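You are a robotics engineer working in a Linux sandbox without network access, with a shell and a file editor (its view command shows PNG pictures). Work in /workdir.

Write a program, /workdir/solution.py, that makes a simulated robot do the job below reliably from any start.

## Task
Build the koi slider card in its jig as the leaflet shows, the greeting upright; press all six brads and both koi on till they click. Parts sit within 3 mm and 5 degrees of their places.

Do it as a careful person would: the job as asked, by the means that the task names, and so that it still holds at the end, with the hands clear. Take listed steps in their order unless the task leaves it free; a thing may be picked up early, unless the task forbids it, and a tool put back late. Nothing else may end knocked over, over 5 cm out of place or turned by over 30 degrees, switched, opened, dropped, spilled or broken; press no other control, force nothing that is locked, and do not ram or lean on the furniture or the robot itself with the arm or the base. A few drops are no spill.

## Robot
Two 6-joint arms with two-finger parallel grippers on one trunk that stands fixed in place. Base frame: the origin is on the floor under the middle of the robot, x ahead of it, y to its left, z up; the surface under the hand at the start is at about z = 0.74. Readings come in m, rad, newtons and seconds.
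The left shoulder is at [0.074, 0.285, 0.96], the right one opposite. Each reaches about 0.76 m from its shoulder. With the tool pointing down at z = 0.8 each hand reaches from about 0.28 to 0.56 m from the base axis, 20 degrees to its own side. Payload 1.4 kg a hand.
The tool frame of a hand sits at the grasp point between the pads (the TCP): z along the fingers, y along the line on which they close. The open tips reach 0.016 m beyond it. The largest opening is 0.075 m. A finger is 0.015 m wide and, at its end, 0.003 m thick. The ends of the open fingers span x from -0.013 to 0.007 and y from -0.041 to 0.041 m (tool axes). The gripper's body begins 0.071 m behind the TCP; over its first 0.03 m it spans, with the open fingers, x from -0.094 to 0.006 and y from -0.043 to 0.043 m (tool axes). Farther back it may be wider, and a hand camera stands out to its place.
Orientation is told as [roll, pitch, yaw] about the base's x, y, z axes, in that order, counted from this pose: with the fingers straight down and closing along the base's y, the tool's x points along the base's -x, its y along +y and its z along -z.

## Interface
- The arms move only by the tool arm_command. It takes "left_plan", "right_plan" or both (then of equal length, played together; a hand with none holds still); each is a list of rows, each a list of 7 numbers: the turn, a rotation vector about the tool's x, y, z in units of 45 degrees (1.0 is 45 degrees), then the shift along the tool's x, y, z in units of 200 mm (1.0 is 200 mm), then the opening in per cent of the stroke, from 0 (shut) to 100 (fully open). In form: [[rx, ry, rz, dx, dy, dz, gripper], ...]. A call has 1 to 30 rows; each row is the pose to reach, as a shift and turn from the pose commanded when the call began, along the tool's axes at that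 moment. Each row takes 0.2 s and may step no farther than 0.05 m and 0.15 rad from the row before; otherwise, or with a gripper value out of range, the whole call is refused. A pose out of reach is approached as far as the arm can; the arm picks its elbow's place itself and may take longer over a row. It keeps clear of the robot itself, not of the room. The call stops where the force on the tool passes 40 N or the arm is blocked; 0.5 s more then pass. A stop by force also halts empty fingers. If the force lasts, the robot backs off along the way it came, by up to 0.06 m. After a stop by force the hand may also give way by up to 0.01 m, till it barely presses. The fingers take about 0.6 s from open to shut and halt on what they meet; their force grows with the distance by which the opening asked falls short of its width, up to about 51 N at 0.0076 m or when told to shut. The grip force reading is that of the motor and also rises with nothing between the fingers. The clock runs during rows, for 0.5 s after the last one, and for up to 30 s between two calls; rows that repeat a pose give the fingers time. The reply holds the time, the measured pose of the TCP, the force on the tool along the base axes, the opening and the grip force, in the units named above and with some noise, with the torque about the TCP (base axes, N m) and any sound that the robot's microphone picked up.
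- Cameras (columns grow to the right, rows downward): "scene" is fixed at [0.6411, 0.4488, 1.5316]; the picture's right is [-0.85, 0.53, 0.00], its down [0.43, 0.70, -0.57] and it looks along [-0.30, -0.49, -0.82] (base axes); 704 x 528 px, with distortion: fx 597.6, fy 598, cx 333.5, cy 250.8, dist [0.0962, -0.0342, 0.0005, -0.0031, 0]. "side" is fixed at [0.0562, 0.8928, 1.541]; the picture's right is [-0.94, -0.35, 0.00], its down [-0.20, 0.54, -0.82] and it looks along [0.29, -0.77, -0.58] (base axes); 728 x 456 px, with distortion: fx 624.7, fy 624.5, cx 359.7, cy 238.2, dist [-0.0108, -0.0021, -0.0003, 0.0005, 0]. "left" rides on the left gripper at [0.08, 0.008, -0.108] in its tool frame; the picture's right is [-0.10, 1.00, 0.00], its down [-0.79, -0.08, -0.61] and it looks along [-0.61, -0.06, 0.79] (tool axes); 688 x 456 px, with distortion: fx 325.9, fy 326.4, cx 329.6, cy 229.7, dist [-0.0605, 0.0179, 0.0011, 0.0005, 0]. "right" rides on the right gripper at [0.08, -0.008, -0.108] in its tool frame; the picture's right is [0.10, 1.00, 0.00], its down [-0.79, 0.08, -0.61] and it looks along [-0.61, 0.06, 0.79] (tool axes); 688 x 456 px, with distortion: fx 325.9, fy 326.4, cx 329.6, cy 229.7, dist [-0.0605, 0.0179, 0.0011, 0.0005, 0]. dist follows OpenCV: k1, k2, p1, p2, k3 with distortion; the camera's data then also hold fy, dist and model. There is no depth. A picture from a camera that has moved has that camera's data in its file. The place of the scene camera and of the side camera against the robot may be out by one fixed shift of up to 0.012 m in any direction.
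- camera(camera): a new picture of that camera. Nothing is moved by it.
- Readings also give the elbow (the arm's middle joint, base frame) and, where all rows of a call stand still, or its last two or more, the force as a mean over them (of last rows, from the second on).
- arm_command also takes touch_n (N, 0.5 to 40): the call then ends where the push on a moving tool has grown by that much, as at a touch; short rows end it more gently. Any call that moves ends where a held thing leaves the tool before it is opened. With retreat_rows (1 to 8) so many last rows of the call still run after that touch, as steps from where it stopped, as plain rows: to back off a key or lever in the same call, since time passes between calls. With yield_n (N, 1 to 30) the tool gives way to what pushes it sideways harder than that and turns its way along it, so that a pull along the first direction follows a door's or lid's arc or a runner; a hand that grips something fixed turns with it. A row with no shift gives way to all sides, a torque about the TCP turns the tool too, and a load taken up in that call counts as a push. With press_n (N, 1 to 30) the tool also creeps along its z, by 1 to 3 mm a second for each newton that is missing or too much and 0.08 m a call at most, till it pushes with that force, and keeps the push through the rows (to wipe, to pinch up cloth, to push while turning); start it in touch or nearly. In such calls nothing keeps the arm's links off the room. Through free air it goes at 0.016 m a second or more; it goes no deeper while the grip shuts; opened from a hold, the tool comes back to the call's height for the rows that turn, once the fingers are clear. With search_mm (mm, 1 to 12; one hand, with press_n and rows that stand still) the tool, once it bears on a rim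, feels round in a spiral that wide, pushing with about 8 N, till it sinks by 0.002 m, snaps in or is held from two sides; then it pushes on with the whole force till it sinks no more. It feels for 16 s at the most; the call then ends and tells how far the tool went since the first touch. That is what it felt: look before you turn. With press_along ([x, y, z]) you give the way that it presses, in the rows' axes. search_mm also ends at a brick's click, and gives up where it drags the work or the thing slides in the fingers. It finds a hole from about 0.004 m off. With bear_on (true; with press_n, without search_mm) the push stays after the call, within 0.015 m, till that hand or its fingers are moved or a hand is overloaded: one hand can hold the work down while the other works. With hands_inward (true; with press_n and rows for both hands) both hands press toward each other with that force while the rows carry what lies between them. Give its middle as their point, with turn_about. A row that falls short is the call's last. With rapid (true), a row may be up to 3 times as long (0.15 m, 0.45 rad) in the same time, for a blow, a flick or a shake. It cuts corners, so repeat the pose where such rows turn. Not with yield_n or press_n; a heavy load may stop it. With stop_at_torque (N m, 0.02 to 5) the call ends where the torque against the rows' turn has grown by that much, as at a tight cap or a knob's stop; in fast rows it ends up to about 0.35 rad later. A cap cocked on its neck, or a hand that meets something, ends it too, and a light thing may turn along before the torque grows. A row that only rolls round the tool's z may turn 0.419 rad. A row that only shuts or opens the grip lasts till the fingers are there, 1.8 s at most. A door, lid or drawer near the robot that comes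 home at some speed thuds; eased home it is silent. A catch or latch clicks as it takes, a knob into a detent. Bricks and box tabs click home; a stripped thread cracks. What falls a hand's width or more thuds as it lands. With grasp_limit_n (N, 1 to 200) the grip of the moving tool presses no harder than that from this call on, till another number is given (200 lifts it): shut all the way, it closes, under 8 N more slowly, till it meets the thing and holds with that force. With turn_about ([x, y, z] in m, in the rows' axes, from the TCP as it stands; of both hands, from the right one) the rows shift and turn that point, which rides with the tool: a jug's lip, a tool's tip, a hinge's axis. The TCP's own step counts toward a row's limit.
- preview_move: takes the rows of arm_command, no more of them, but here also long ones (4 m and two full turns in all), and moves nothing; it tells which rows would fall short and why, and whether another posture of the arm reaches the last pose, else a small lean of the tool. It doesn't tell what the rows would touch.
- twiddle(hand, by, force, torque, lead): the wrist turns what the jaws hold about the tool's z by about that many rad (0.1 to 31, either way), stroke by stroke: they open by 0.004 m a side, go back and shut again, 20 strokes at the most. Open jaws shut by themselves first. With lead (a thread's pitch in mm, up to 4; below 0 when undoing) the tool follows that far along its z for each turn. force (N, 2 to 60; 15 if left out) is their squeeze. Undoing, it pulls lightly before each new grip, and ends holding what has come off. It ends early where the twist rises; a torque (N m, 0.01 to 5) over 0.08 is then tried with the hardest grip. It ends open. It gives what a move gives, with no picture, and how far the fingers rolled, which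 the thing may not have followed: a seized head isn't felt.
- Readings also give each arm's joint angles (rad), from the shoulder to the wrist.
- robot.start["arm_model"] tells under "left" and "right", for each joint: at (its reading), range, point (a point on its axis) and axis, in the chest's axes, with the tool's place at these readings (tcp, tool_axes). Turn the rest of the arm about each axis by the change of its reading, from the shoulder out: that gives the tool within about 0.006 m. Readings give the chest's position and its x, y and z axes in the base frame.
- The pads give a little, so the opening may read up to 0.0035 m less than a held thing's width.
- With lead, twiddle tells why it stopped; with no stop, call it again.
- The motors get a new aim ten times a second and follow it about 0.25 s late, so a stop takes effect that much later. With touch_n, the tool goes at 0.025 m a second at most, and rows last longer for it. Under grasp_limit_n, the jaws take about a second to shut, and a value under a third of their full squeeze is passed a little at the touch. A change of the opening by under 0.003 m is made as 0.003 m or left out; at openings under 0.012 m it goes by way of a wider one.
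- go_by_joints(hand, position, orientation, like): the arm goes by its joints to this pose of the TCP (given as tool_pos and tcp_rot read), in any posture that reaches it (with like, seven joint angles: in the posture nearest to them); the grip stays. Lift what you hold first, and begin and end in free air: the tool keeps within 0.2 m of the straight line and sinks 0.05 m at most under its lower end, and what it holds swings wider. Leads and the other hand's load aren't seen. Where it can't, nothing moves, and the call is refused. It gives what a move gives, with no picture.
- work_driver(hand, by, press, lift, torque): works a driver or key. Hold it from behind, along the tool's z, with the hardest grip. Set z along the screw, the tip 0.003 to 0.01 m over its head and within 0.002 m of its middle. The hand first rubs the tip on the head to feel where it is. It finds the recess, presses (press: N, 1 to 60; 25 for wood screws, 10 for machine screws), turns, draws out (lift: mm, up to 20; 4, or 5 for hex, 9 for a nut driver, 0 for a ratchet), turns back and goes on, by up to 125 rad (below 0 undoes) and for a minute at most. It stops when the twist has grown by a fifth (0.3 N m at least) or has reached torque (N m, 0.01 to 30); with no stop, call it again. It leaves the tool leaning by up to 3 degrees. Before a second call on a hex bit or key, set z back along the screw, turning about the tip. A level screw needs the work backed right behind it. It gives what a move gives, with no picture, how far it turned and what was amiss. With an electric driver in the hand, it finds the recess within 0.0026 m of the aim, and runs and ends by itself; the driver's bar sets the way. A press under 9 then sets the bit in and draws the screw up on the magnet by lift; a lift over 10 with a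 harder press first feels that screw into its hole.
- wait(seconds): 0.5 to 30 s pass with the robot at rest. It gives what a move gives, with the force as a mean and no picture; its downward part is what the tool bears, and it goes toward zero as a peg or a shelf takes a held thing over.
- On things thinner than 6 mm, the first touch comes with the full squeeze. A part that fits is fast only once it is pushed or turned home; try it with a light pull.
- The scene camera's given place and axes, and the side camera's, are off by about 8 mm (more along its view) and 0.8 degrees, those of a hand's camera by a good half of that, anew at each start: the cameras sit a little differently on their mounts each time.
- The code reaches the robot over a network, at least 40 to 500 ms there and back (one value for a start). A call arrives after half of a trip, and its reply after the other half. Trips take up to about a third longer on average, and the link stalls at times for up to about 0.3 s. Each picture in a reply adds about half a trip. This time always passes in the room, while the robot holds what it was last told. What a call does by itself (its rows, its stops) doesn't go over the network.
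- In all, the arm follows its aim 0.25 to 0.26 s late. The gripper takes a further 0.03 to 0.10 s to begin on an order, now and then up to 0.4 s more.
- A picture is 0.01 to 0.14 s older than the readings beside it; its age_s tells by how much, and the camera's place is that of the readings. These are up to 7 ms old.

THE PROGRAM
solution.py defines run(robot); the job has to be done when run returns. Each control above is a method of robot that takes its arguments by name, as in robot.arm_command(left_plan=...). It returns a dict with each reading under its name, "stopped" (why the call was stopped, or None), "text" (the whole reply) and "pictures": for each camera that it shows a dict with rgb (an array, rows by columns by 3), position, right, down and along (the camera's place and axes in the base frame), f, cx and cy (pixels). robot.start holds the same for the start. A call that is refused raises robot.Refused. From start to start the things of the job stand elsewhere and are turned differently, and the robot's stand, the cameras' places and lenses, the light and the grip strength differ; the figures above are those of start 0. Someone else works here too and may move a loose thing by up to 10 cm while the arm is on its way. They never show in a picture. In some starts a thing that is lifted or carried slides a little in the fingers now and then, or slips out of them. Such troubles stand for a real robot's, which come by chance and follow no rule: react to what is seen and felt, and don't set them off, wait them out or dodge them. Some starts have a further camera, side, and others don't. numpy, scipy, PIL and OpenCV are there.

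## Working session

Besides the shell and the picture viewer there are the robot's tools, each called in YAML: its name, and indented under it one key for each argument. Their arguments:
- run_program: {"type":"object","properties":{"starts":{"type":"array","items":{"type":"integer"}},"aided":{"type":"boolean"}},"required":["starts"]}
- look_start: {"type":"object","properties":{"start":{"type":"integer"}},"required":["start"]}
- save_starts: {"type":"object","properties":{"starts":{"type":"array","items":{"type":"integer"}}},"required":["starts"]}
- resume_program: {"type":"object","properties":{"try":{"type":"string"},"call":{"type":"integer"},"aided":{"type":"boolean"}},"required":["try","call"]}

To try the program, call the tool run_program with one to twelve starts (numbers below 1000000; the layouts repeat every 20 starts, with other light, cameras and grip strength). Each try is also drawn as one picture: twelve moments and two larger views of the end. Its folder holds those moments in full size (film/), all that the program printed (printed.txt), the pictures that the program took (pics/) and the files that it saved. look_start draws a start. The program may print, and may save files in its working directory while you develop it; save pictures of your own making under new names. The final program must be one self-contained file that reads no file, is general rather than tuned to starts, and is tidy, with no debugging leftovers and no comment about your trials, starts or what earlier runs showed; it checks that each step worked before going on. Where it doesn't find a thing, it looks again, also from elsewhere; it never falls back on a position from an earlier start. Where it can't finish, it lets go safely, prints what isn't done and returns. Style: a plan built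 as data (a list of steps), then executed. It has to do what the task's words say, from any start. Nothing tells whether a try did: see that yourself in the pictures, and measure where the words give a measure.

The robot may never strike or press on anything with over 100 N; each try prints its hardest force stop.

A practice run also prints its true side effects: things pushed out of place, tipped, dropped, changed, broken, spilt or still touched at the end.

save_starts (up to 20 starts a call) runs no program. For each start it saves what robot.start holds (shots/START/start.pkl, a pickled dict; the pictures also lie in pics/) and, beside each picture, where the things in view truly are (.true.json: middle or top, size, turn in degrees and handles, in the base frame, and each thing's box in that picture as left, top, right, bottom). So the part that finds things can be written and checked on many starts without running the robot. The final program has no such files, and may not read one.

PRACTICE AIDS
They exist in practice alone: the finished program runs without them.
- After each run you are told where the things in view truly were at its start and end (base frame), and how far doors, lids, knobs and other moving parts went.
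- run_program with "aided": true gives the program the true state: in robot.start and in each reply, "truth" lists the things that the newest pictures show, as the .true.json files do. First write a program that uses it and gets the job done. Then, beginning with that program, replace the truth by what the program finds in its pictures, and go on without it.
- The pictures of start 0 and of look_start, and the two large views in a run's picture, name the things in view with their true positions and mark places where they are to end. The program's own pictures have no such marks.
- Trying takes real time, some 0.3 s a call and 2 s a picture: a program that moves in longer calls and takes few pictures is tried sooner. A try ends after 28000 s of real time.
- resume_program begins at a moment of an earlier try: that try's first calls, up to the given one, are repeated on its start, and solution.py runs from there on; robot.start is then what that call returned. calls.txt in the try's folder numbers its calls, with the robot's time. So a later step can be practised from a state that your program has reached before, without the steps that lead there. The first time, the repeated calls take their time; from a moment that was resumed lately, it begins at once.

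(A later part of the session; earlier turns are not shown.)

View /workdir/tmp/m1.png

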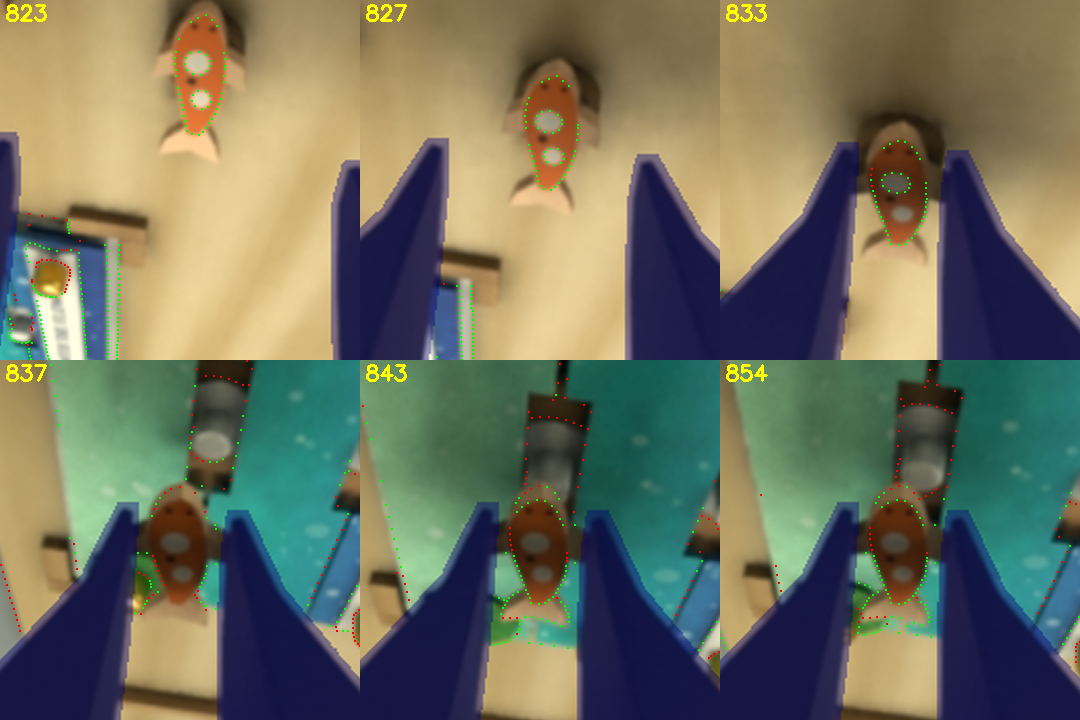

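```bash
cd /workdir/src; wc -l *.py; cat a_geo.py b_shapes.py
```

```text
   60 a_geo.py
  172 b_shapes.py
    6 build.py
  282 c_view.py
  274 d_arm.py
  292 e_scene.py
  195 f_plan.py
  298 g_job.py
    6 resume.py
    6 sub.py
 1591 total
"""Builds the koi slider card in its jig.

Lengths are in mm. The board's frame has its origin on the board under the middle of the card,
x away from the robot, y to its left and z up. Poses are 4 x 4 matrices.
"""
import itertools
from dataclasses import dataclass, field

import cv2
import numpy as np
from scipy.spatial.transform import Rotation


# ---------------------------------------------------------------- frames

def turn(vector):
    vector = np.asarray(vector, float)
    return Rotation.from_rotvec(vector.reshape(-1, 3)).as_matrix().reshape(vector.shape + (3,))


def frame(place=(0, 0, 0), vector=(0, 0, 0)):
    pose = np.eye(4)
    pose[:3, :3], pose[:3, 3] = turn(vector), place
    return pose


def put(pose, points):
    return np.asarray(points, float) @ pose[:3, :3].T + pose[:3, 3]


def gap(a, b):
    """The shift and turn, along the outer axes, that take the poses a to the poses b."""
    between = b[..., :3, :3] @ np.swapaxes(a[..., :3, :3], -1, -2)
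    vector = Rotation.from_matrix(between.reshape(-1, 3, 3)).as_rotvec()
    return np.concatenate([b[..., :3, 3] - a[..., :3, 3], vector.reshape(between.shape[:-1])], -1)


def moved(pose, step):
    """The pose shifted by step[:3] and, if given, turned about its own origin by step[3:]."""
    new = pose.copy()
    new[:3, 3] += step[:3]
    if len(step) == 6:
        new[:3, :3] = turn(step[3:]) @ pose[:3, :3]
    return new


def raised(pose, height):
    return moved(pose, (0, 0, height))


def tilt(pose):
    return np.arccos(np.clip(pose[2, 2], -1, 1))


def spread(*sigmas):
    return np.diag(np.square(np.hstack(sigmas)))


inv, norm = np.linalg.inv, np.linalg.norm


# ---------------------------------------------------------------- shapes
# A shape is a list of convex solids, each a pair of its corners and its colour.

# The table and what shows through a hole may have any colour.
COLOURS = dict(any=(130, 137, 133), wood=(190, 165, 110), white=(226, 231, 214),
               blue=(68, 110, 179), teal=(59, 177, 175), mint=(150, 215, 172),
               amber=(248, 194, 120), black=(46, 49, 47), green=(76, 148, 65),
               orange=(222, 112, 45), peach=(225, 190, 135), shade=(125, 115, 90),
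               brass=(150, 110, 31), gold=(150, 110, 30), finger=(52, 53, 49))
TABLE_HEIGHT = 740
BOARD_X, BOARD_Y, BOARD_THICK = (-210, 100), (-360, 360), 9
CARD_TOP, RAIL_TOP, PIN_TOP = 3, 10, 19
LEAFLET_FOOT, LEAFLET_SLOPE = 132, 0.45
ROWS = dict(far=44, middle=0, near=-44)
LANES = dict(far=22, near=-22)
PIN_Y = dict(left=74, right=-74)
WORD_GAPS = (33, 4, -18.3)       # along the banner's y, in "GO WITH THE FLOW"
RACKS = (((-41, 89), -245), ((-195, 90), 245))


def prism(outline, low, high):
    return np.array([(x, y, z) for z in (low, high) for x, y in outline], float)


def block(xs, ys, low, high):
    return prism(list(itertools.product(xs, ys)), low, high)


def ring(radius, x=0, y=0):
    angle = np.arange(24) * np.pi / 12
    return np.c_[x + radius * np.cos(angle), y + radius * np.sin(angle)]


def lathe(profile, x=0, y=0):
    return np.vstack([np.c_[ring(radius, x, y), np.full(24, z)] for radius, z in profile])


def punched(solids, top):
    return solids + [(lathe([(2.4, top + 0.01)], 0, y), 'any') for y in PIN_Y.values()]


def band(colour, near, far):
    ends = [(block((-21, 21), (24.5 * s, 89 * s), 0, 3), colour) for s in (-1, 1)]
    return punched(ends + [(block((near, far), (-25, 25), 0, 3), colour)], 3)


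def banner():
    halves = [[(0, -83.5), (10 * s, -87), (10 * s, 87), (0, 83.5)] for s in (-1, 1)]
    return punched([(prism(half, 0, 3), 'white') for half in halves], 3)


def koi():
    """Its origin is under the middle of its socket; its head points along -y."""
    body = np.array([(0.8, -22.2), (3.8, -20), (5.6, -17), (6.7, -13), (6.9, -8), (6.3, -3), (5.1, 3), (3.5, 9),
                     (1.2, 18.2), (-1.9, 18.2), (-3.8, 14), (-5.1, 9), (-6, 3), (-5.9, -3), (-5.4, -8),
                     (-4.5, -13), (-3.2, -17), (-1.7, -20)])
    solids = [(prism(body, 9, 9.01), 'orange'), (prism(body * 1.03, 6, 9), 'peach'),
              (lathe([(7.5, 0), (7.5, 5.9)]), 'shade'),
              (prism(ring(1) * (3.1, 3.7) + (1.3, -7.5), 9, 9.02), 'white'),
              (prism(ring(1) * (2.5, 3.2) + (-1.1, 4.5), 9, 9.02), 'white')]
    for s in (-1, 1):
        tail = [(0, 16), (2.8 * s, 16.3), (7 * s, 22), (8.9 * s, 28.7), (0, 25.3)]
        fin = [(6 * s, -2), (11.8 * s, -0.8), (10.7 * s, -8), (6 * s, -10.5)]
        solids += [(prism(tail, 6, 8.9), 'peach'), (prism(fin, 6, 8.9), 'peach')]
    return solids


def card():
    top = CARD_TOP
    solids = [(block((-69, 69), (-92, 92), 0, top), 'white')]
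    for x, colour in zip(ROWS.values(), ('mint', 'teal', 'blue')):
        solids.append((block((x - 12, x + 12), (-88, 88), top, top + 0.01), colour))
    for x in LANES.values():
        solids.append((prism(np.vstack([ring(8, x, 23), ring(8, x, -23)]), top, top + 0.01), 'amber'))
    return solids


def jig():
    """The board with all that is fixed on it."""
    solids = [(block(BOARD_X, BOARD_Y, -BOARD_THICK, 0), 'wood')] + card()
    for s, t in itertools.product((-1, 1), repeat=2):
        solids += [(block((50 * s, 79 * s), (92.5 * t, 101 * t), 0, 7), 'wood'),
                   (block((69.5 * s, 79 * s), (71 * t, 101 * t), 0, 7), 'wood'),
                   (block((14 * s, 30 * s), (34.5 * t, 41 * t), CARD_TOP, 6.9), 'white')]
    for (xs, y), side in itertools.product(RACKS, (-45, 45)):
        solids.append((block(xs, (y + side - 4, y + side + 4), 0, RAIL_TOP), 'wood'))
    for x, y in itertools.product((-90, -160), (-190, -290)):
        solids.append((lathe([(11, 0), (11, 8)], x, y), 'wood'))
    for x, y in itertools.product(ROWS.values(), PIN_Y.values()):
        for low, high in ((CARD_TOP, 6.9), (6.9, 9.9), (9.9, 12.9)):
            solids.append((lathe([(2, low), (2, high)], x, y), 'brass'))
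        solids.append((lathe([(2, 12.9), (2, 16), (0.6, PIN_TOP)], x, y), 'brass'))
    return solids


SHAPES = {
    'strip': punched([(block((-8, 8), (-85, 85), 0, 4), 'black')], 4),
    'mint band': band('mint', -15.3, 21),
    'teal band': band('teal', -15.3, 15.3),
    'blue band': band('blue', -21, 15.3),
    'banner': banner(),
    'lily pad': [(lathe([(16.8, 0), (16.8, 3)]), 'green'), (lathe([(2.5, 3.01)]), 'any')],
    'slider': [(lathe([(13, 0), (13, 3)]), 'white'), (lathe([(5, 3), (5, 6.9)]), 'white'),
               (lathe([(5, 6.9), (5, 13)]), 'white')],
    'brad': [(lathe([(7, 0), (7, 7.8), (6, 9.8), (3.5, 11.1), (1, 11.5)]), 'gold')],
    'koi': koi(),
}

# Cuts through a finger in the tool's frame: z; x of the camera's side and of the flank;
# y of the outer face and of the flank's inner edge, both counted from the pad.
FINGER = np.array([(16, 5.4, -3.7, 2, 0), (15.06, 7.06, -5.43, 2.52, 0), (0.9, 6.77, -17.72, 5.24, 0),
                   (-11.45, 6.96, -28.85, 7.31, 0.77), (-28.8, 7.25, -42.4, 14.21, 1.4),
                   (-49, 7.22, -66, 22.74, 2), (-66, 9, -93, 28, 2.5)])
BODY = [(block((-94, 8), (-45, 45), -100, -66), 'finger')]
# Points on the camera's line of sight to the fingertips.
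SIGHT = np.linspace((80, 0, -108), (24, 0, -24), 20)
# The plate on which both arms stand, in the robot's frame; it overhangs the table.
LEDGE = [(block((0, 165), (-440, 440), 785, 860), 'finger')]


def fingers(opening):
    cuts = [[(near, 0, z), (near, outer, z), (flank, max(outer, inner), z), (flank, inner, z)]
            for z, near, flank, outer, inner in FINGER]
    return [((np.array(a + b) + (0, opening / 2, 0)) * (1, s, 1), 'finger')
            for a, b in zip(cuts, cuts[1:]) for s in (-1, 1)]


def hand_points(opening):
    """Points all over the fingers, the gripper's body and its camera, in the tool's frame."""
    levels = np.r_[16, 15, 13:-12:-3, -16:-67:-10]
    near, flank, outer = (np.interp(-levels, -FINGER[:, 0], FINGER[:, i]) for i in (1, 2, 3))
    points = [(x, s * (opening / 2 + y), z) for z, a, b, thick in zip(levels, near, flank, outer)
              for x in np.linspace(a, b, 6) for y in (0, thick) for s in (-1, 1)]
    points += itertools.product(np.linspace(-94, 10, 5), (-45, 0, 45), (-70, -100))
    return np.array(points + list(itertools.product((65, 95), (-30, 0, 30), (-100, -140))), float)


@dataclass(eq=False)
class Thing:
    kind: str
    solids: list
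    pose: np.ndarray
    seen: int = 0                                    # how many edge points its last measure rested on
    outlines: list = field(default_factory=list)     # of a brad, since it was last moved

    def corners(self):
        return put(self.pose, np.vstack([corners for corners, _ in self.solids]))


class Relief:
    """How high things stand over each mm of the table, widened by a margin."""
    CORNER = np.array([-450, -600])

    def __init__(self, things, margin=0):
        self.cells = np.full((1200, 800), -BOARD_THICK, np.float32)
        solids = [put(thing.pose, corners) for thing in things for corners, _ in thing.solids]
        for corners in sorted(solids, key=lambda corners: corners[:, 2].max()):
            flat = ((corners[:, :2] - self.CORNER) * 16).astype(np.int32)
            cv2.fillConvexPoly(self.cells, cv2.convexHull(flat), corners[:, 2].max(), shift=4)
        self.cells = cv2.dilate(self.cells, cv2.getStructuringElement(cv2.MORPH_ELLIPSE, (2 * margin + 1,) * 2))

    def at(self, points):
        index = np.clip(np.rint(points[..., :2] - self.CORNER).astype(int), 0, (799, 1199))
        return self.cells[index[..., 1], index[..., 0]]

    def room(self, poses, points):
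        """How far these points clear everything at each pose, the leaning leaflet included."""
        points = np.einsum('nij,kj->nki', poses[:, :3, :3], points) + poses[:, None, :3, 3]
        leaflet = (points[..., 0] - LEAFLET_FOOT) / LEAFLET_SLOPE - BOARD_THICK
        return (points[..., 2] - np.maximum(self.at(points), leaflet)).min(1)
```

```bash
cd /workdir/src; cat c_view.py d_arm.py
```

```text
# ---------------------------------------------------------------- pictures

def colour_gap(a, b):
    """How far apart two colours are, squared; brightness counts for less than hue."""
    d = np.log(a + 12) - np.log(b + 12)
    mean = d.mean(-1)
    return ((d - mean[..., None]) ** 2).sum(-1) / 0.16 ** 2 + (mean / 0.5) ** 2


def warmth(colours):
    """Gold mirrors its surroundings and lies in its own shadow: only this ratio sets it off."""
    return np.log((colours[..., 0] + 4) / (colours[..., 2] + 4))


def stencil(solids, names, yaw, grain, half):
    """A turned shape from above: each cell holds the number of its colour among the names."""
    cells = np.zeros((2 * half + 1,) * 2, np.uint8)
    for corners, colour in sorted(solids, key=lambda solid: solid[0][:, 2].max()):
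        if colour in names:
            flat = (put(frame(vector=(0, 0, yaw)), corners)[:, :2] / grain + half) * 16
            cv2.fillConvexPoly(cells, cv2.convexHull(flat.astype(np.int32)), names.index(colour) + 1, shift=4)
    return cells


@dataclass
class Fit:
    pose: np.ndarray
    information: np.ndarray
    seen: int
    support: float


class View:
    """A picture, freed of distortion, with its camera's pose in the board's frame."""
    MARGIN, NEAR = 20, 15

    def __init__(self, picture):
        self.focal = np.array([picture['f'], picture.get('fy', picture['f'])])
        self.centre = np.array([picture['cx'], picture['cy']]) + self.MARGIN
        lens = np.diag([*self.focal, 1.0])
        ideal = lens.copy()
        lens[:2, 2], ideal[:2, 2] = self.centre - self.MARGIN, self.centre
        rows, columns = picture['rgb'].shape[:2]
        u, v = cv2.initUndistortRectifyMap(
            lens, np.array(picture.get('dist', [0] * 5), float), None, ideal,
            (columns + 2 * self.MARGIN, rows + 2 * self.MARGIN), cv2.CV_32FC1)
        smooth = cv2.GaussianBlur(picture['rgb'].astype(np.float32), (0, 0), 0.7)
        self.image = cv2.remap(smooth, u, v, cv2.INTER_CUBIC, borderMode=cv2.BORDER_REPLICATE).clip(0)
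        self.hidden = (u < 1) | (v < 1) | (u > columns - 2) | (v > rows - 2)
        self.pose = frame(np.array(picture['position']) * 1000, Rotation.from_matrix(
            np.array([picture['right'], picture['down'], picture['along']]).T).as_rotvec())

    def pixels(self, local):
        return local[..., :2] / np.maximum(local[..., 2:], 1) * self.focal + self.centre

    def project(self, points):
        return self.pixels(put(inv(self.pose), points))

    def sample(self, layer, pixels, mode=cv2.INTER_NEAREST):
        pixels = pixels.astype(np.float32)
        return cv2.remap(layer, pixels[..., 0], pixels[..., 1], mode, borderMode=cv2.BORDER_REPLICATE)

    def outline(self, local):
        """The corners on the outline of a convex solid, all in the camera's frame."""
        front = local[:, 2] > self.NEAR
        if not front.any():
            return local[:0]
        if not front.all():
            a, b = local[front][:, None], local[~front][None]
            cut = a + (b - a) * (a[..., 2:] - self.NEAR) / (a[..., 2:] - b[..., 2:])
            local = np.vstack([local[front], cut.reshape(-1, 3)])
        return local[cv2.convexHull(self.pixels(local).astype(np.float32), returnPoints=False)[:, 0]]

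    def draw(self, things):
        """The number of the solid that each pixel should show, and these solids, lowest first."""
        solids = [(put(thing.pose, corners), colour, thing)
                  for thing in things for corners, colour in thing.solids]
        solids.sort(key=lambda solid: solid[0][:, 2].max())
        numbers, drawn, to_camera = np.zeros(self.hidden.shape, np.uint8), [], inv(self.pose)
        for corners, colour, thing in solids:
            outline = self.outline(put(to_camera, corners))
            if len(outline) > 2:
                drawn.append((outline, colour, thing))
                cv2.fillConvexPoly(numbers, (self.pixels(outline) * 16).astype(np.int32), len(drawn), shift=4)
        colours = np.array([COLOURS['any']] + [COLOURS[solid[1]] for solid in drawn], np.float32)
        return numbers, drawn, colours

    def hide(self, thing):
        self.hidden |= cv2.dilate(self.draw([thing])[0], np.ones((5, 5))) > 0

    def balance(self, things):
        """Scales the colours so that the board has its known colour."""
        numbers, _, colours = self.draw(things)
        wood = (colours == COLOURS['wood']).all(1)[numbers] & ~self.hidden
        if wood.sum() > 3000:
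            self.image *= np.float32(COLOURS['wood']) / np.median(self.image[wood], 0)

    def edges(self, things, wanted):
        """Points on the visible outlines of the wanted things, their normals and the colours within and without."""
        numbers, drawn, colours = self.draw(things)
        points, normals, own = [np.zeros((0, 3))], [np.zeros((0, 2))], []
        for number, (a, _, thing) in enumerate(drawn, 1):
            if thing in wanted:
                b = np.roll(a, -1, 0)
                length = norm(b - a, axis=1)
                counts = length / np.clip(length / 8, 1 if len(wanted) == 1 else 2, 5)
                ends = np.cumsum(counts)
                at = np.arange(0.5, ends[-1])
                k = np.searchsorted(ends, at)
                points.append(b[k] - (b - a)[k] * ((ends[k] - at) / counts[k])[:, None])
                along = (self.pixels(b) - self.pixels(a))[k]
                normals.append(along[:, ::-1] * (1, -1) / norm(along, axis=1)[:, None])
                own += [number] * len(k)
        points, normals, own = np.vstack(points), np.vstack(normals), np.array(own, int)
        if not len(own):
            return points, normals, points, points
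        probes = self.pixels(points)[:, None] + normals[:, None] * np.array([-3, -1.5, 2, 3.5])[:, None]
        there = self.sample(numbers, probes)
        inner, outer = colours[own], colours[there[:, 2]]
        plain = there[:, 2] == there[:, 3]
        keep = ((there[:, 0] == own) & (there[:, 1] == own) & (there[:, 2:].max(1) < own)
                & (plain | (len(wanted) == 1)) & (colour_gap(inner, outer) > 1.5) & (norm(points, axis=1) < 520)
                & ~self.sample(self.hidden.view(np.uint8), probes).any(1))
        outer[~plain] = COLOURS['any']
        return put(self.pose, points[keep]), normals[keep], inner[keep], outer[keep]

    def seek(self, pixels, normals, inner, outer, reach):
        """How far along its normal each edge lies in the picture; nan where there is none."""
        along = np.arange(-reach - 3, reach + 3.01, 0.5)
        profile = self.sample(self.image, pixels[:, None] + normals[:, None] * along[:, None],
                              cv2.INTER_CUBIC).clip(0)
        unit = inner / norm(inner, axis=1)[:, None]
        hue = outer - unit * (outer * unit).sum(1)[:, None]
        by_hue = (norm(hue, axis=1) > 25) & (np.minimum(inner.sum(1), outer.sum(1)) > 200)
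        shadowed = profile[:, abs(along - 1) < 3].sum(2).min(1) < 0.55 * np.minimum(inner.sum(1), outer.sum(1))
        hue -= 0.2 * unit * (norm(hue, axis=1) * shadowed)[:, None]
        way = np.where(by_hue[:, None], hue, outer - inner)
        change, along = (profile[:, 2:] - profile[:, :-2])[:, 4:-4], along[5:-5]
        known = [(side != COLOURS['any']).any(1)[:, None] for side in (inner, outer)]
        slope = np.where(known[0] & known[1], np.einsum('ijk,ik->ij', change, way / (norm(way, axis=1)[:, None] + 1e-6)),
                         norm(change, axis=2))
        unlike = (colour_gap(profile[:, :-10], inner[:, None]) * known[0]
                  + colour_gap(profile[:, 10:], outer[:, None]) * known[1])
        gold = (inner == COLOURS['gold']).all(1)
        warm = warmth(profile[gold]).clip(None, 1.45)
        slope[gold] = 60 * (warm[:, :-2] - warm[:, 2:])[:, 4:-4]
        unlike[gold] = 40 * ((1.1 - warm[:, :-10]).clip(0) ** 2 + (warm[:, 10:] - 0.9).clip(0) ** 2)
        score = slope * np.exp(-0.15 * unlike - 0.5 * (along / reach) ** 2)
        peak = (slope[:, 1:-1] >= slope[:, :-2]) & (slope[:, 1:-1] > slope[:, 2:])
        k, i = (score[:, 1:-1] * peak).argmax(1) + 1, np.arange(len(pixels))
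        before, at, after = slope[i, k - 1], slope[i, k], slope[i, k + 1]
        offset = along[k] + 0.25 * (before - after) / np.minimum(before - 2 * at + after, -1e-6)
        return np.where(peak[i, k - 1] & (score[i, k] > 2), offset, np.nan)

    def fit(self, things, wanted, mover, doubt, reaches, prior=None):
        """Moves the mover (a thing or this view) till the wanted things' edges match the picture."""
        prior = mover.pose if prior is None else prior
        weight, sign = inv(doubt), -1 if mover is self else 1
        fit = Fit(mover.pose, np.zeros((6, 6)), 0, 0.0)
        for reach in reaches:
            points, normals, inner, outer = self.edges(things, wanted)
            if len(points) < 6:
                return Fit(mover.pose, np.zeros((6, 6)), len(points), 0.0)
            pixels = self.project(points)
            offset = self.seek(pixels, normals, inner, outer, reach)
            found = ~np.isnan(offset)
            normals, goal = normals[found], (pixels + normals * offset[:, None])[found]
            own = put(inv(mover.pose), points[found])
            for scale in np.geomspace(reach / 2, max(reach / 6, 0.5), 5):
                where = points[found] if mover is self else put(mover.pose, own)
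                local = put(inv(self.pose), where)
                error = ((self.pixels(local) - goal) * normals).sum(1)
                flat = normals * self.focal / local[:, 2:]
                slope = np.c_[flat, -(flat * local[:, :2]).sum(1) / local[:, 2]] @ self.pose[:3, :3].T
                slope = sign * np.c_[slope, np.cross(where - mover.pose[:3, 3], slope)]
                trust = 1 / (1 + (error / scale) ** 2) / (2 * scale) ** 2
                # Blur may swell or shrink an outline as a whole; that tells nothing of the pose.
                weighted = (slope - trust @ slope / (trust.sum() + 3)).T * trust
                information = weighted @ slope
                step = np.linalg.solve(information + weight, weight @ gap(mover.pose, prior) - weighted @ error)
                mover.pose = moved(mover.pose, step)
            fit = Fit(mover.pose, information, len(points), (np.abs(error) < 1.2).sum() / len(points))
        return fit

    def brads(self, known):
        """Yields each patch of gold that is the size of a brad and none of the known things: its place and outline."""
        gold = cv2.morphologyEx(np.uint8(warmth(self.image) > 1), cv2.MORPH_OPEN, np.ones((3, 3)))
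        numbers, drawn, _ = self.draw(known)
        explained = np.array([False] + [thing.kind in ('brad', 'koi') for _, _, thing in drawn])[numbers]
        rim = cv2.morphologyEx(np.uint8(numbers > 0), cv2.MORPH_GRADIENT, np.ones((7, 7)))
        _, _, sizes, middles = cv2.connectedComponentsWithStats(gold)
        for middle in middles[1:][sizes[1:, 4] > 40]:
            ray = self.pose[:3, :3] @ (*(middle - self.centre) / self.focal, 1)
            depth = -self.pose[2, 3] / ray[2]
            if 50 < depth < 400 and not explained[int(middle[1]), int(middle[0])]:
                outline = self.tangents(middle, depth / self.focal[0], rim)
                if outline:
                    yield self.pose[:3, 3] + depth * ray, outline

    def tangents(self, middle, grain, rim):
        """Planes that touch the patch of gold round this pixel: their normals, offsets and weights; or None.

        Those on the board's rim count for little, as it may cut the patch off.
        """
        grid = np.arange(-14, 14.1, 0.2)
        pixels = middle + np.stack(np.meshgrid(grid, grid), -1) / grain
        gold = warmth(self.sample(self.image, pixels, cv2.INTER_CUBIC).clip(0)) > 1
        labels = cv2.connectedComponents(np.uint8(gold))[1]
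        blob = gold & (labels == np.bincount(labels[45:-45, 45:-45].ravel(), gold[45:-45, 45:-45].ravel()).argmax())
        unclear = self.sample(self.hidden.view(np.uint8), pixels) > 0
        unclear[[0, -1]] = unclear[:, [0, -1]] = True
        if not 80 < blob.sum() * 0.2 ** 2 < 380 or unclear[cv2.dilate(np.uint8(blob), np.ones((7, 7))) > 0].any():
            return None
        ways = ring(1)
        touches = pixels[blob][(pixels[blob] @ ways.T).argmax(0)]
        normals = np.c_[ways, -((touches - self.centre) / self.focal * ways).sum(1)] @ self.pose[:3, :3].T
        normals /= norm(normals, axis=1)[:, None]
        own = 0.7 * grain + 3.0 * self.sample(rim, touches[None])[0]
        doubt = np.diag(own ** 2) + 0.5 ** 2 * normals @ normals.T + grain ** 2
        return normals, normals @ self.pose[:3, 3], inv(np.linalg.cholesky(doubt))

    def reading_way(self, pose):
        """Above 0 if the gaps between the banner's words lie as this pose has it, below 0 if the other way round."""
        ys = np.arange(-60, 60.1, 0.5)
        pixels = self.project(put(pose, np.stack(np.broadcast_arrays(np.linspace(-3, 3, 13), ys[:, None], 3), -1)))
        if self.sample(self.hidden.view(np.uint8), pixels).any():
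            return 0.0
        light = np.log(self.sample(self.image, pixels, cv2.INTER_LINEAR).mean((1, 2)) + 1)
        spaces = np.convolve(light, np.ones(7) / 7, 'same') - np.convolve(light, np.ones(25) / 25, 'same')
        places = np.multiply.outer((1, -1), WORD_GAPS)[:, None] + np.arange(-4, 4.1, 0.5)[:, None]
        forward, backward = np.interp(places, ys, spaces).mean(2).max(1)
        return forward - backward

    def plan_view(self, area, height, grain):
        """A grid on a level plane: its x and y, its pixels, their colours and which are in sight."""
        xs, ys = (np.arange(low, high, grain) for low, high in area)
        pixels = self.project(np.stack(np.broadcast_arrays(xs, ys[:, None], height), -1))
        return (xs, ys, pixels, self.sample(self.image, pixels, cv2.INTER_LINEAR),
                self.sample(self.hidden.view(np.uint8), pixels) == 0)

    def find_card(self, area, yaws):
        """How well and where the bare card matches best, whatever the light."""
        def hues(colours):
            logs = np.log(np.float32(colours) + 12)
            return logs - 0.7 * logs.mean(-1, keepdims=True)
        xs, ys, _, seen, visible = self.plan_view(area, CARD_TOP, 3)
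        seen[~visible] = np.median(seen[visible], 0) if visible.any() else 0
        names, half, hits = ['white', 'mint', 'teal', 'blue', 'amber'], 42, []
        palette = hues([COLOURS[name] for name in ['wood'] + names])
        for yaw in yaws:
            score = cv2.matchTemplate(hues(seen), palette[stencil(card(), names, yaw, 3, half)], cv2.TM_CCOEFF_NORMED)
            _, best, _, (i, j) = cv2.minMaxLoc(score * visible[half:-half, half:-half])
            hits.append((best, frame((xs[i + half], ys[j + half], 0), (0, 0, yaw))))
        return max(hits, key=lambda hit: hit[0])

    def spot(self, solids, known, height, area, yaws, grain):
        """Poses at which a level shape explains the picture better than the known things, best first."""
< truncated lines 259-268 >
...), -1, 1) * visible)
        half, scores = int((norm(corners[:, :2], axis=1).max() + 8) / grain), []
        for yaw in yaws:
            shape = stencil(solids, names, yaw, grain, half)
            inner, outer = (cv2.dilate(shape, np.ones((2 * int(mm / grain) + 1,) * 2)) > 0 for mm in (3, 7))
            around = np.float32(outer & ~inner)
            score = -cv2.filter2D(evidence[0].clip(0), -1, around / around.sum())
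            for number, layer in enumerate(evidence, 1):
                score += cv2.filter2D(layer, -1, np.float32(shape == number) / np.count_nonzero(shape))
            scores.append(score)
        best, which = np.max(scores, 0), np.argmax(scores, 0)
        peaks = np.argwhere((best == cv2.dilate(best, np.ones((int(14 / grain),) * 2))) & (best > 0.25))
        return [frame((xs[i], ys[j], height), (0, 0, yaws[which[j, i]]))
                for j, i in sorted(peaks, key=lambda peak: -best[tuple(peak)])[:10]]


# ---------------------------------------------------------------- arms

DOWN = np.diag([-1.0, 1.0, -1.0, 1.0])
STROKE = 75


class Trouble(Exception):
    """A step did not go as planned."""


def tool_pose(place, yaw=0.0, lean=0.0, roll=0.0):
    """Fingers down; lean turns about their closing line (camera down if above 0), roll across it."""
    return frame(place, (0, 0, yaw)) @ frame(vector=(roll, 0, 0)) @ frame(vector=(0, -lean, 0)) @ DOWN


class Arm:
    """One arm: learns from its camera where its tool truly is, and moves the tool there."""
    # How far the arm may differ from its model: joint zeros, sag under load, stand, tool mount.
    FAULTS = np.r_[[0.03] * 6, [0.01] * 6, 25, 25, 8, 0.03, 0.03, 0.05, [2] * 3, [0.01] * 3]
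    SCATTER = spread([0.4] * 3, [0.0018] * 3)
    LINK_WEIGHTS = np.array([0, 12, 10, 4.5, 4, 7]) / 1000
    STIFFNESS = np.array([80, 80, 80, 10, 10, 10]) * 1000

    def __init__(self, robot, side):
        self.robot, self.side, self.reply = robot, side, robot.start
        model = robot.start['arm_model'][side]
        chest = frame(np.array(robot.start['chest position']) * 1000,
                      Rotation.from_matrix(np.array(robot.start['chest axes']).T).as_rotvec())
        self.joints = [i for i, (low, high) in enumerate(model['range']) if high > low]
        self.zero, self.limits, axes, points = (
            np.array(model[key])[self.joints] for key in ('at', 'range', 'axis', 'point'))
        self.limits = self.limits + (0.03, -0.03)
        self.limits[2, 0] = 0.38
        self.axes = axes / norm(axes, axis=1)[:, None] @ chest[:3, :3].T
        self.points = put(chest, points * 1000)
        self.tool_at_zero = chest @ frame(np.array(model['tcp']) * 1000,
                                          Rotation.from_matrix(np.array(model['tool_axes']).T).as_rotvec())
        self.stand, self.local = frame((0, 0, -TABLE_HEIGHT - BOARD_THICK)), np.eye(4)
        self.faults, self.fault_doubt, self.records = np.zeros(24), np.eye(24), []
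        self.nominal_eye = inv(self.reading) @ View(robot.start['pictures'][side]).pose
        self.eye, self.eyes = self.nominal_eye, []
        self.command, self.opening = self.reading, self.width
        self.sounds, self.failures = '', []

    # Readings

    @property
    def reading(self):
        return frame(np.array(self.reply[self.side + '_tool_pos']) * 1000,
                     Rotation.from_euler('xyz', self.reply[self.side + '_tcp_rot']).as_rotvec()) @ DOWN

    @property
    def width(self):
        return self.reply[self.side + '_width'] * 1000

    @property
    def push(self):
        return self.reply[self.side + '_force'][2]

    @property
    def angles(self):
        rough = np.array(self.reply[self.side + '_joint angles'])[self.joints]
        return self.solve(self.reading[None], rough, self.nominal)[0][0]

    @property
    def tool(self):
        return self.true(self.angles[None])[0][0]

    @property
    def base(self):
        stand = (self.faults * self.FAULTS)[12:18]
        return frame(stand[:3], stand[3:]) @ self.stand

    def ledge(self):
        return Thing('ledge', LEDGE, self.base)

    def hand(self):
        return Thing('hand', fingers(self.width) + BODY, self.tool)

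    # Kinematics, each for a batch of postures

    def nominal(self, angles):
        """The tool's pose and the joints' axes and points, as the robot reckons them."""
        pose, axes, points = np.eye(4), [], []
        for axis, point, angle in zip(self.axes, self.points, (angles - self.zero).T):
            link = np.tile(np.eye(4), (len(angles), 1, 1))
            link[:, :3, :3] = turn(angle[:, None] * axis)
            link[:, :3, 3] = point - link[:, :3, :3] @ point
            pose = pose @ link
            axes.append(pose[:, :3, :3] @ axis)
            points.append(pose[:, :3, :3] @ point + pose[:, :3, 3])
        return pose @ self.tool_at_zero, np.stack(axes, 1), np.stack(points, 1)

    def modelled(self, angles, faults):
        """The same in the board's frame, for an arm with these faults."""
        zeros, sag, stand, mount = (faults * self.FAULTS).reshape(4, 6)
        tool, axes, points = self.nominal(angles)
        middles = (points + np.concatenate([points[:, 1:], tool[:, None, :3, 3]], 1)) / 2
        levers = np.cross(middles[:, None] - points[:, :, None], (0, 0, -1))
        loads = np.einsum('njkc,njc,jk->nj', levers, axes, np.triu(np.ones((6, 6))) * self.LINK_WEIGHTS)
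        tool, axes, points = self.nominal(angles + zeros + sag * loads)
        stand = frame(stand[:3], stand[3:]) @ self.stand
        return stand @ tool @ frame(mount[:3], mount[3:]), axes @ stand[:3, :3].T, put(stand, points)

    def true(self, angles):
        tool, axes, points = self.modelled(angles, self.faults)
        return self.local @ tool, axes, points

    def solve(self, goals, start, model, margin=0.0):
        """The joint angles for these tool poses, and which of the poses they reach."""
        angles, scale = np.broadcast_to(start, (len(goals), 6)), np.array([1, 1, 1, 200, 200, 200])
        low, high = (self.limits + (margin, -margin)).T
        for _ in range(25):
            tool, axes, points = model(angles)
            error = gap(tool, goals) * scale
            slope = np.concatenate([np.cross(axes, tool[:, None, :3, 3] - points), axes], 2) * scale
            for _ in range(2):
                step = np.linalg.solve(slope @ slope.transpose(0, 2, 1) + 10 * np.eye(6), slope @ error[..., None])[..., 0]
                slope[(angles <= low) & (step < 0) | (angles >= high) & (step > 0)] = 0
            before, angles = angles, np.clip(
                angles + step / np.maximum(1, np.abs(step).max(1, keepdims=True) / 0.3), low, high)
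            if np.abs(angles - before).max() < 1e-5:
                break
        return angles, norm(error, axis=1) < 0.1

    def leeway(self, tools):
        """How far the gripper's body and fingertips stay ahead of what the robot keeps clear round its trunk."""
        ahead = (inv(self.base) @ tools)[:, 0]
        return np.minimum(ahead @ (-32, 0, -136, 1) - 15 * abs(ahead[:, 1]) - 235,
                          ahead @ (12, 0, 15, 1) - 45 * abs(ahead[:, 1]) - 155)

    def postures(self, goals, margin=0.06):
        """Elbow-up joint angles for true tool poses, and which of the poses are in reach."""
        goals = np.asarray(goals)
        local = inv(self.stand) @ goals
        away = local[:, :3, 3] - self.points[0]
        bearing = np.arctan2(away[:, 1], away[:, 0])
        roll = (bearing - np.arctan2(local[:, 0, 1] * -1, local[:, 1, 1]) + np.pi) % (2 * np.pi) - np.pi
        start = np.tile([0, 0.7, 1.3, 0.9, np.pi / 2, 0], (len(goals), 1))
        start[:, [0, 5]] = np.c_[bearing, np.clip(roll, -2, 2)] * np.sign(self.axes[0, 2])
        return self.solve(goals, start, self.true, margin)

    # Learning from pictures

    def camera_slopes(self, angles):
        cameras = self.modelled(angles, self.faults)[0] @ self.eye
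        slopes = [gap(cameras, self.modelled(angles, self.faults + nudge)[0] @ self.eye) / 1e-3
                  for nudge in np.eye(24) * 1e-3]
        return cameras, np.stack(slopes, 2)

    def camera_doubt(self):
        slope = self.camera_slopes(self.angles[None])[1][0]
        return slope @ self.fault_doubt @ slope.T + self.SCATTER

    def learn(self, fit):
        """Refits the arm's faults to all camera poses found so far, the given one included."""
        weight = fit.information @ inv(np.eye(6) + self.SCATTER @ fit.information)
        self.records.append((self.angles, fit.pose, weight))
        angles, found, weights = map(np.array, zip(*self.records))
        for _ in range(3 if len(self.records) < 8 else 1):
            cameras, slopes = self.camera_slopes(angles)
            errors = gap(cameras, found)
            misfit = np.einsum('ni,nij,nj->n', errors, weights, errors)
            trust = np.where(np.arange(len(errors)) < len(errors) - 1, 1 / (1 + misfit / 30), 1)
            weighted = slopes.transpose(0, 2, 1) @ weights * trust[:, None, None]
            self.fault_doubt = inv((weighted @ slopes).sum(0) + np.eye(24))
            self.faults = self.faults + self.fault_doubt @ (np.einsum('nij,nj->i', weighted, errors) - self.faults)
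        self.local = fit.pose @ inv(self.modelled(angles[-1:], self.faults)[0][0] @ self.eye)

    def picture(self):
        view = View(self.robot.camera(camera=self.side)['pictures'][self.side])
        view.pose = self.tool @ self.eye
        return view

    def sight_fingers(self, view):
        """Refines the camera's place on the hand from the outline of the open fingers."""
        hand, nominal = self.hand(), self.tool @ self.nominal_eye
        tips = Thing('tips', hand.solids[:10], hand.pose)
        hand.solids = hand.solids[10:]
        fit = view.fit([tips, hand], [tips], view, spread([4.5] * 3, [0.005] * 3), (25, 15, 8, 4, 3), nominal)
        if fit.seen > 80 and fit.support > 0.6:
            self.eyes.append(gap(self.nominal_eye, inv(hand.pose) @ fit.pose))
            self.eye = moved(self.nominal_eye, np.median(self.eyes, 0))
        view.pose = hand.pose @ self.eye

    # Moving

    def play(self, poses, **options):
        """Sends nominal tool poses as rows; a call that is cut short is trouble."""
        for first in range(0, len(poses), 30):
            steps = gap(np.eye(4), inv(self.command) @ np.array(poses[first:first + 30]))
            rows = [[*(step[3:] / (np.pi / 4)), *(step[:3] / 200), 100 * min(self.opening / STROKE, 1)]
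                    for step in steps]
            try:
                self.reply = self.robot.arm_command(**{self.side + '_plan': np.array(rows).tolist()}, **options)
            except self.robot.Refused as refusal:
                raise Trouble(f'a move was refused ({refusal})') from None
            self.sounds += str(self.reply.get('heard', ''))
            self.command = poses[first:first + 30][-1]
            if self.reply['stopped'] or 'out of reach' in self.reply['text']:
                self.command = self.reading
                raise Trouble(f"the {self.side} arm was stopped ({self.reply['stopped'] or 'out of reach'})")

    def glide(self, end, pace, still=1):
        """Shifts the command straight to a nominal pose, by pace mm a row."""
        step = gap(self.command, end)
        count = int(max(norm(step[:3]) / pace, norm(step[3:]) / 0.12)) + 1
        self.play([moved(self.command, step * (i + 1) / count) for i in range(count)] + [end] * still)

    def aim(self, goal):
        """The nominal pose at which the tool is truly at the goal."""
        angles, reached = self.solve(goal[None], self.angles, self.true)
        if not reached.all():
            raise Trouble(f"out of the {self.side} arm's reach")
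        return self.nominal(angles)[0][0]

    def move(self, goal, pace=15):
        self.glide(self.aim(goal), pace)

    def travel(self, goal):
        """Takes the tool to a true pose by way of the joints; its height and tilt change evenly."""
        self.local = np.eye(4)
        (last,), reached = self.postures([goal], 0)
        if not reached.all():
            raise Trouble(f"out of the {self.side} arm's reach")
        share = np.linspace(0, 1, 41)
        angles = self.angles + share[:, None] * (last - self.angles)
        poses = self.true(angles)[0]
        poses[:, 2, 3] = np.interp(share, (0, 1), poses[[0, -1], 2, 3])
        up = poses[0, 2, :3] + share[:, None] * (poses[-1, 2, :3] - poses[0, 2, :3])
        up = np.einsum('nij,nj->ni', poses[:, :3, :3], up / norm(up, axis=1)[:, None])
        poses[:, :3, :3] = turn(np.cross(up, (0, 0, 1))) @ poses[:, :3, :3]
        leeway = self.leeway(poses)
        wanted = np.minimum(np.minimum(leeway[0] + 200 * share, leeway[-1] + 200 * (1 - share)), 10)
        poses[:, :3, 3] += (wanted - leeway).clip(0)[:, None] * self.stand[:3, 0]
        angles = self.solve(poses, angles, self.true)[0]
        poses = self.nominal(angles)[0]
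        steps = gap(poses[:-1], poses[1:])
        rows = np.r_[0, np.cumsum(np.max([norm(steps[:, :3], axis=1) / 40, norm(steps[:, 3:], axis=1) / 0.135,
                                          np.abs(np.diff(angles[:, :3], axis=0)).max(1) / 0.12 + 1e-6], 0))]
        speeds = np.minimum(np.arange(rows[-1] + 2, 0, -1) / 3, 1)
        share, known = np.interp(np.cumsum(speeds) / speeds.sum() * rows[-1], rows, share), share
        offset = gap(poses[0], self.command)
        poses = self.nominal(np.array([np.interp(share, known, joint) for joint in angles.T]).T)[0]
        poses = [moved(pose, (1 - part) * offset) for pose, part in zip(poses, share)]
        self.play(poses + poses[-1:] * 2)

    def lower(self, goal, step, guided=0.0):
        """Creeps down to a true pose and gives the height that is left where it bears on something.

        It never turns back, so the joints' friction stays the same. It steers out the lag
        except over the last guided mm, where pins lead the way.
        """
        while True:
            miss, lag = gap(self.tool, goal), gap(self.command, self.reading)[2]
            height = -miss[2]
            if height < 0.7 or lag > 13 or lag > 6 and self.push > 4.5:
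                return height
            miss *= (0.7, 0.7, 0, 0.5, 0.5, 0.7) if height > guided else np.zeros(6)
            miss[2] = -np.clip(height, 1.2, step)
            self.glide(moved(self.command, gap(self.reading, self.aim(moved(self.tool, miss)))), 4.5, still=2)

    def press(self, point, force):
        """Bears straight down at a point: each joint aims as far ahead as its share of the force asks."""
        angles = self.angles
        _, axes, points = self.true(angles[None])
        torques = -force * np.cross(axes[0], point - points[0])[:, 2]
        self.glide(self.nominal((angles + torques / self.STIFFNESS)[None])[0][0], 8)

    def grip(self, opening, **options):
        self.opening = opening
        self.play([self.command], **options)
```

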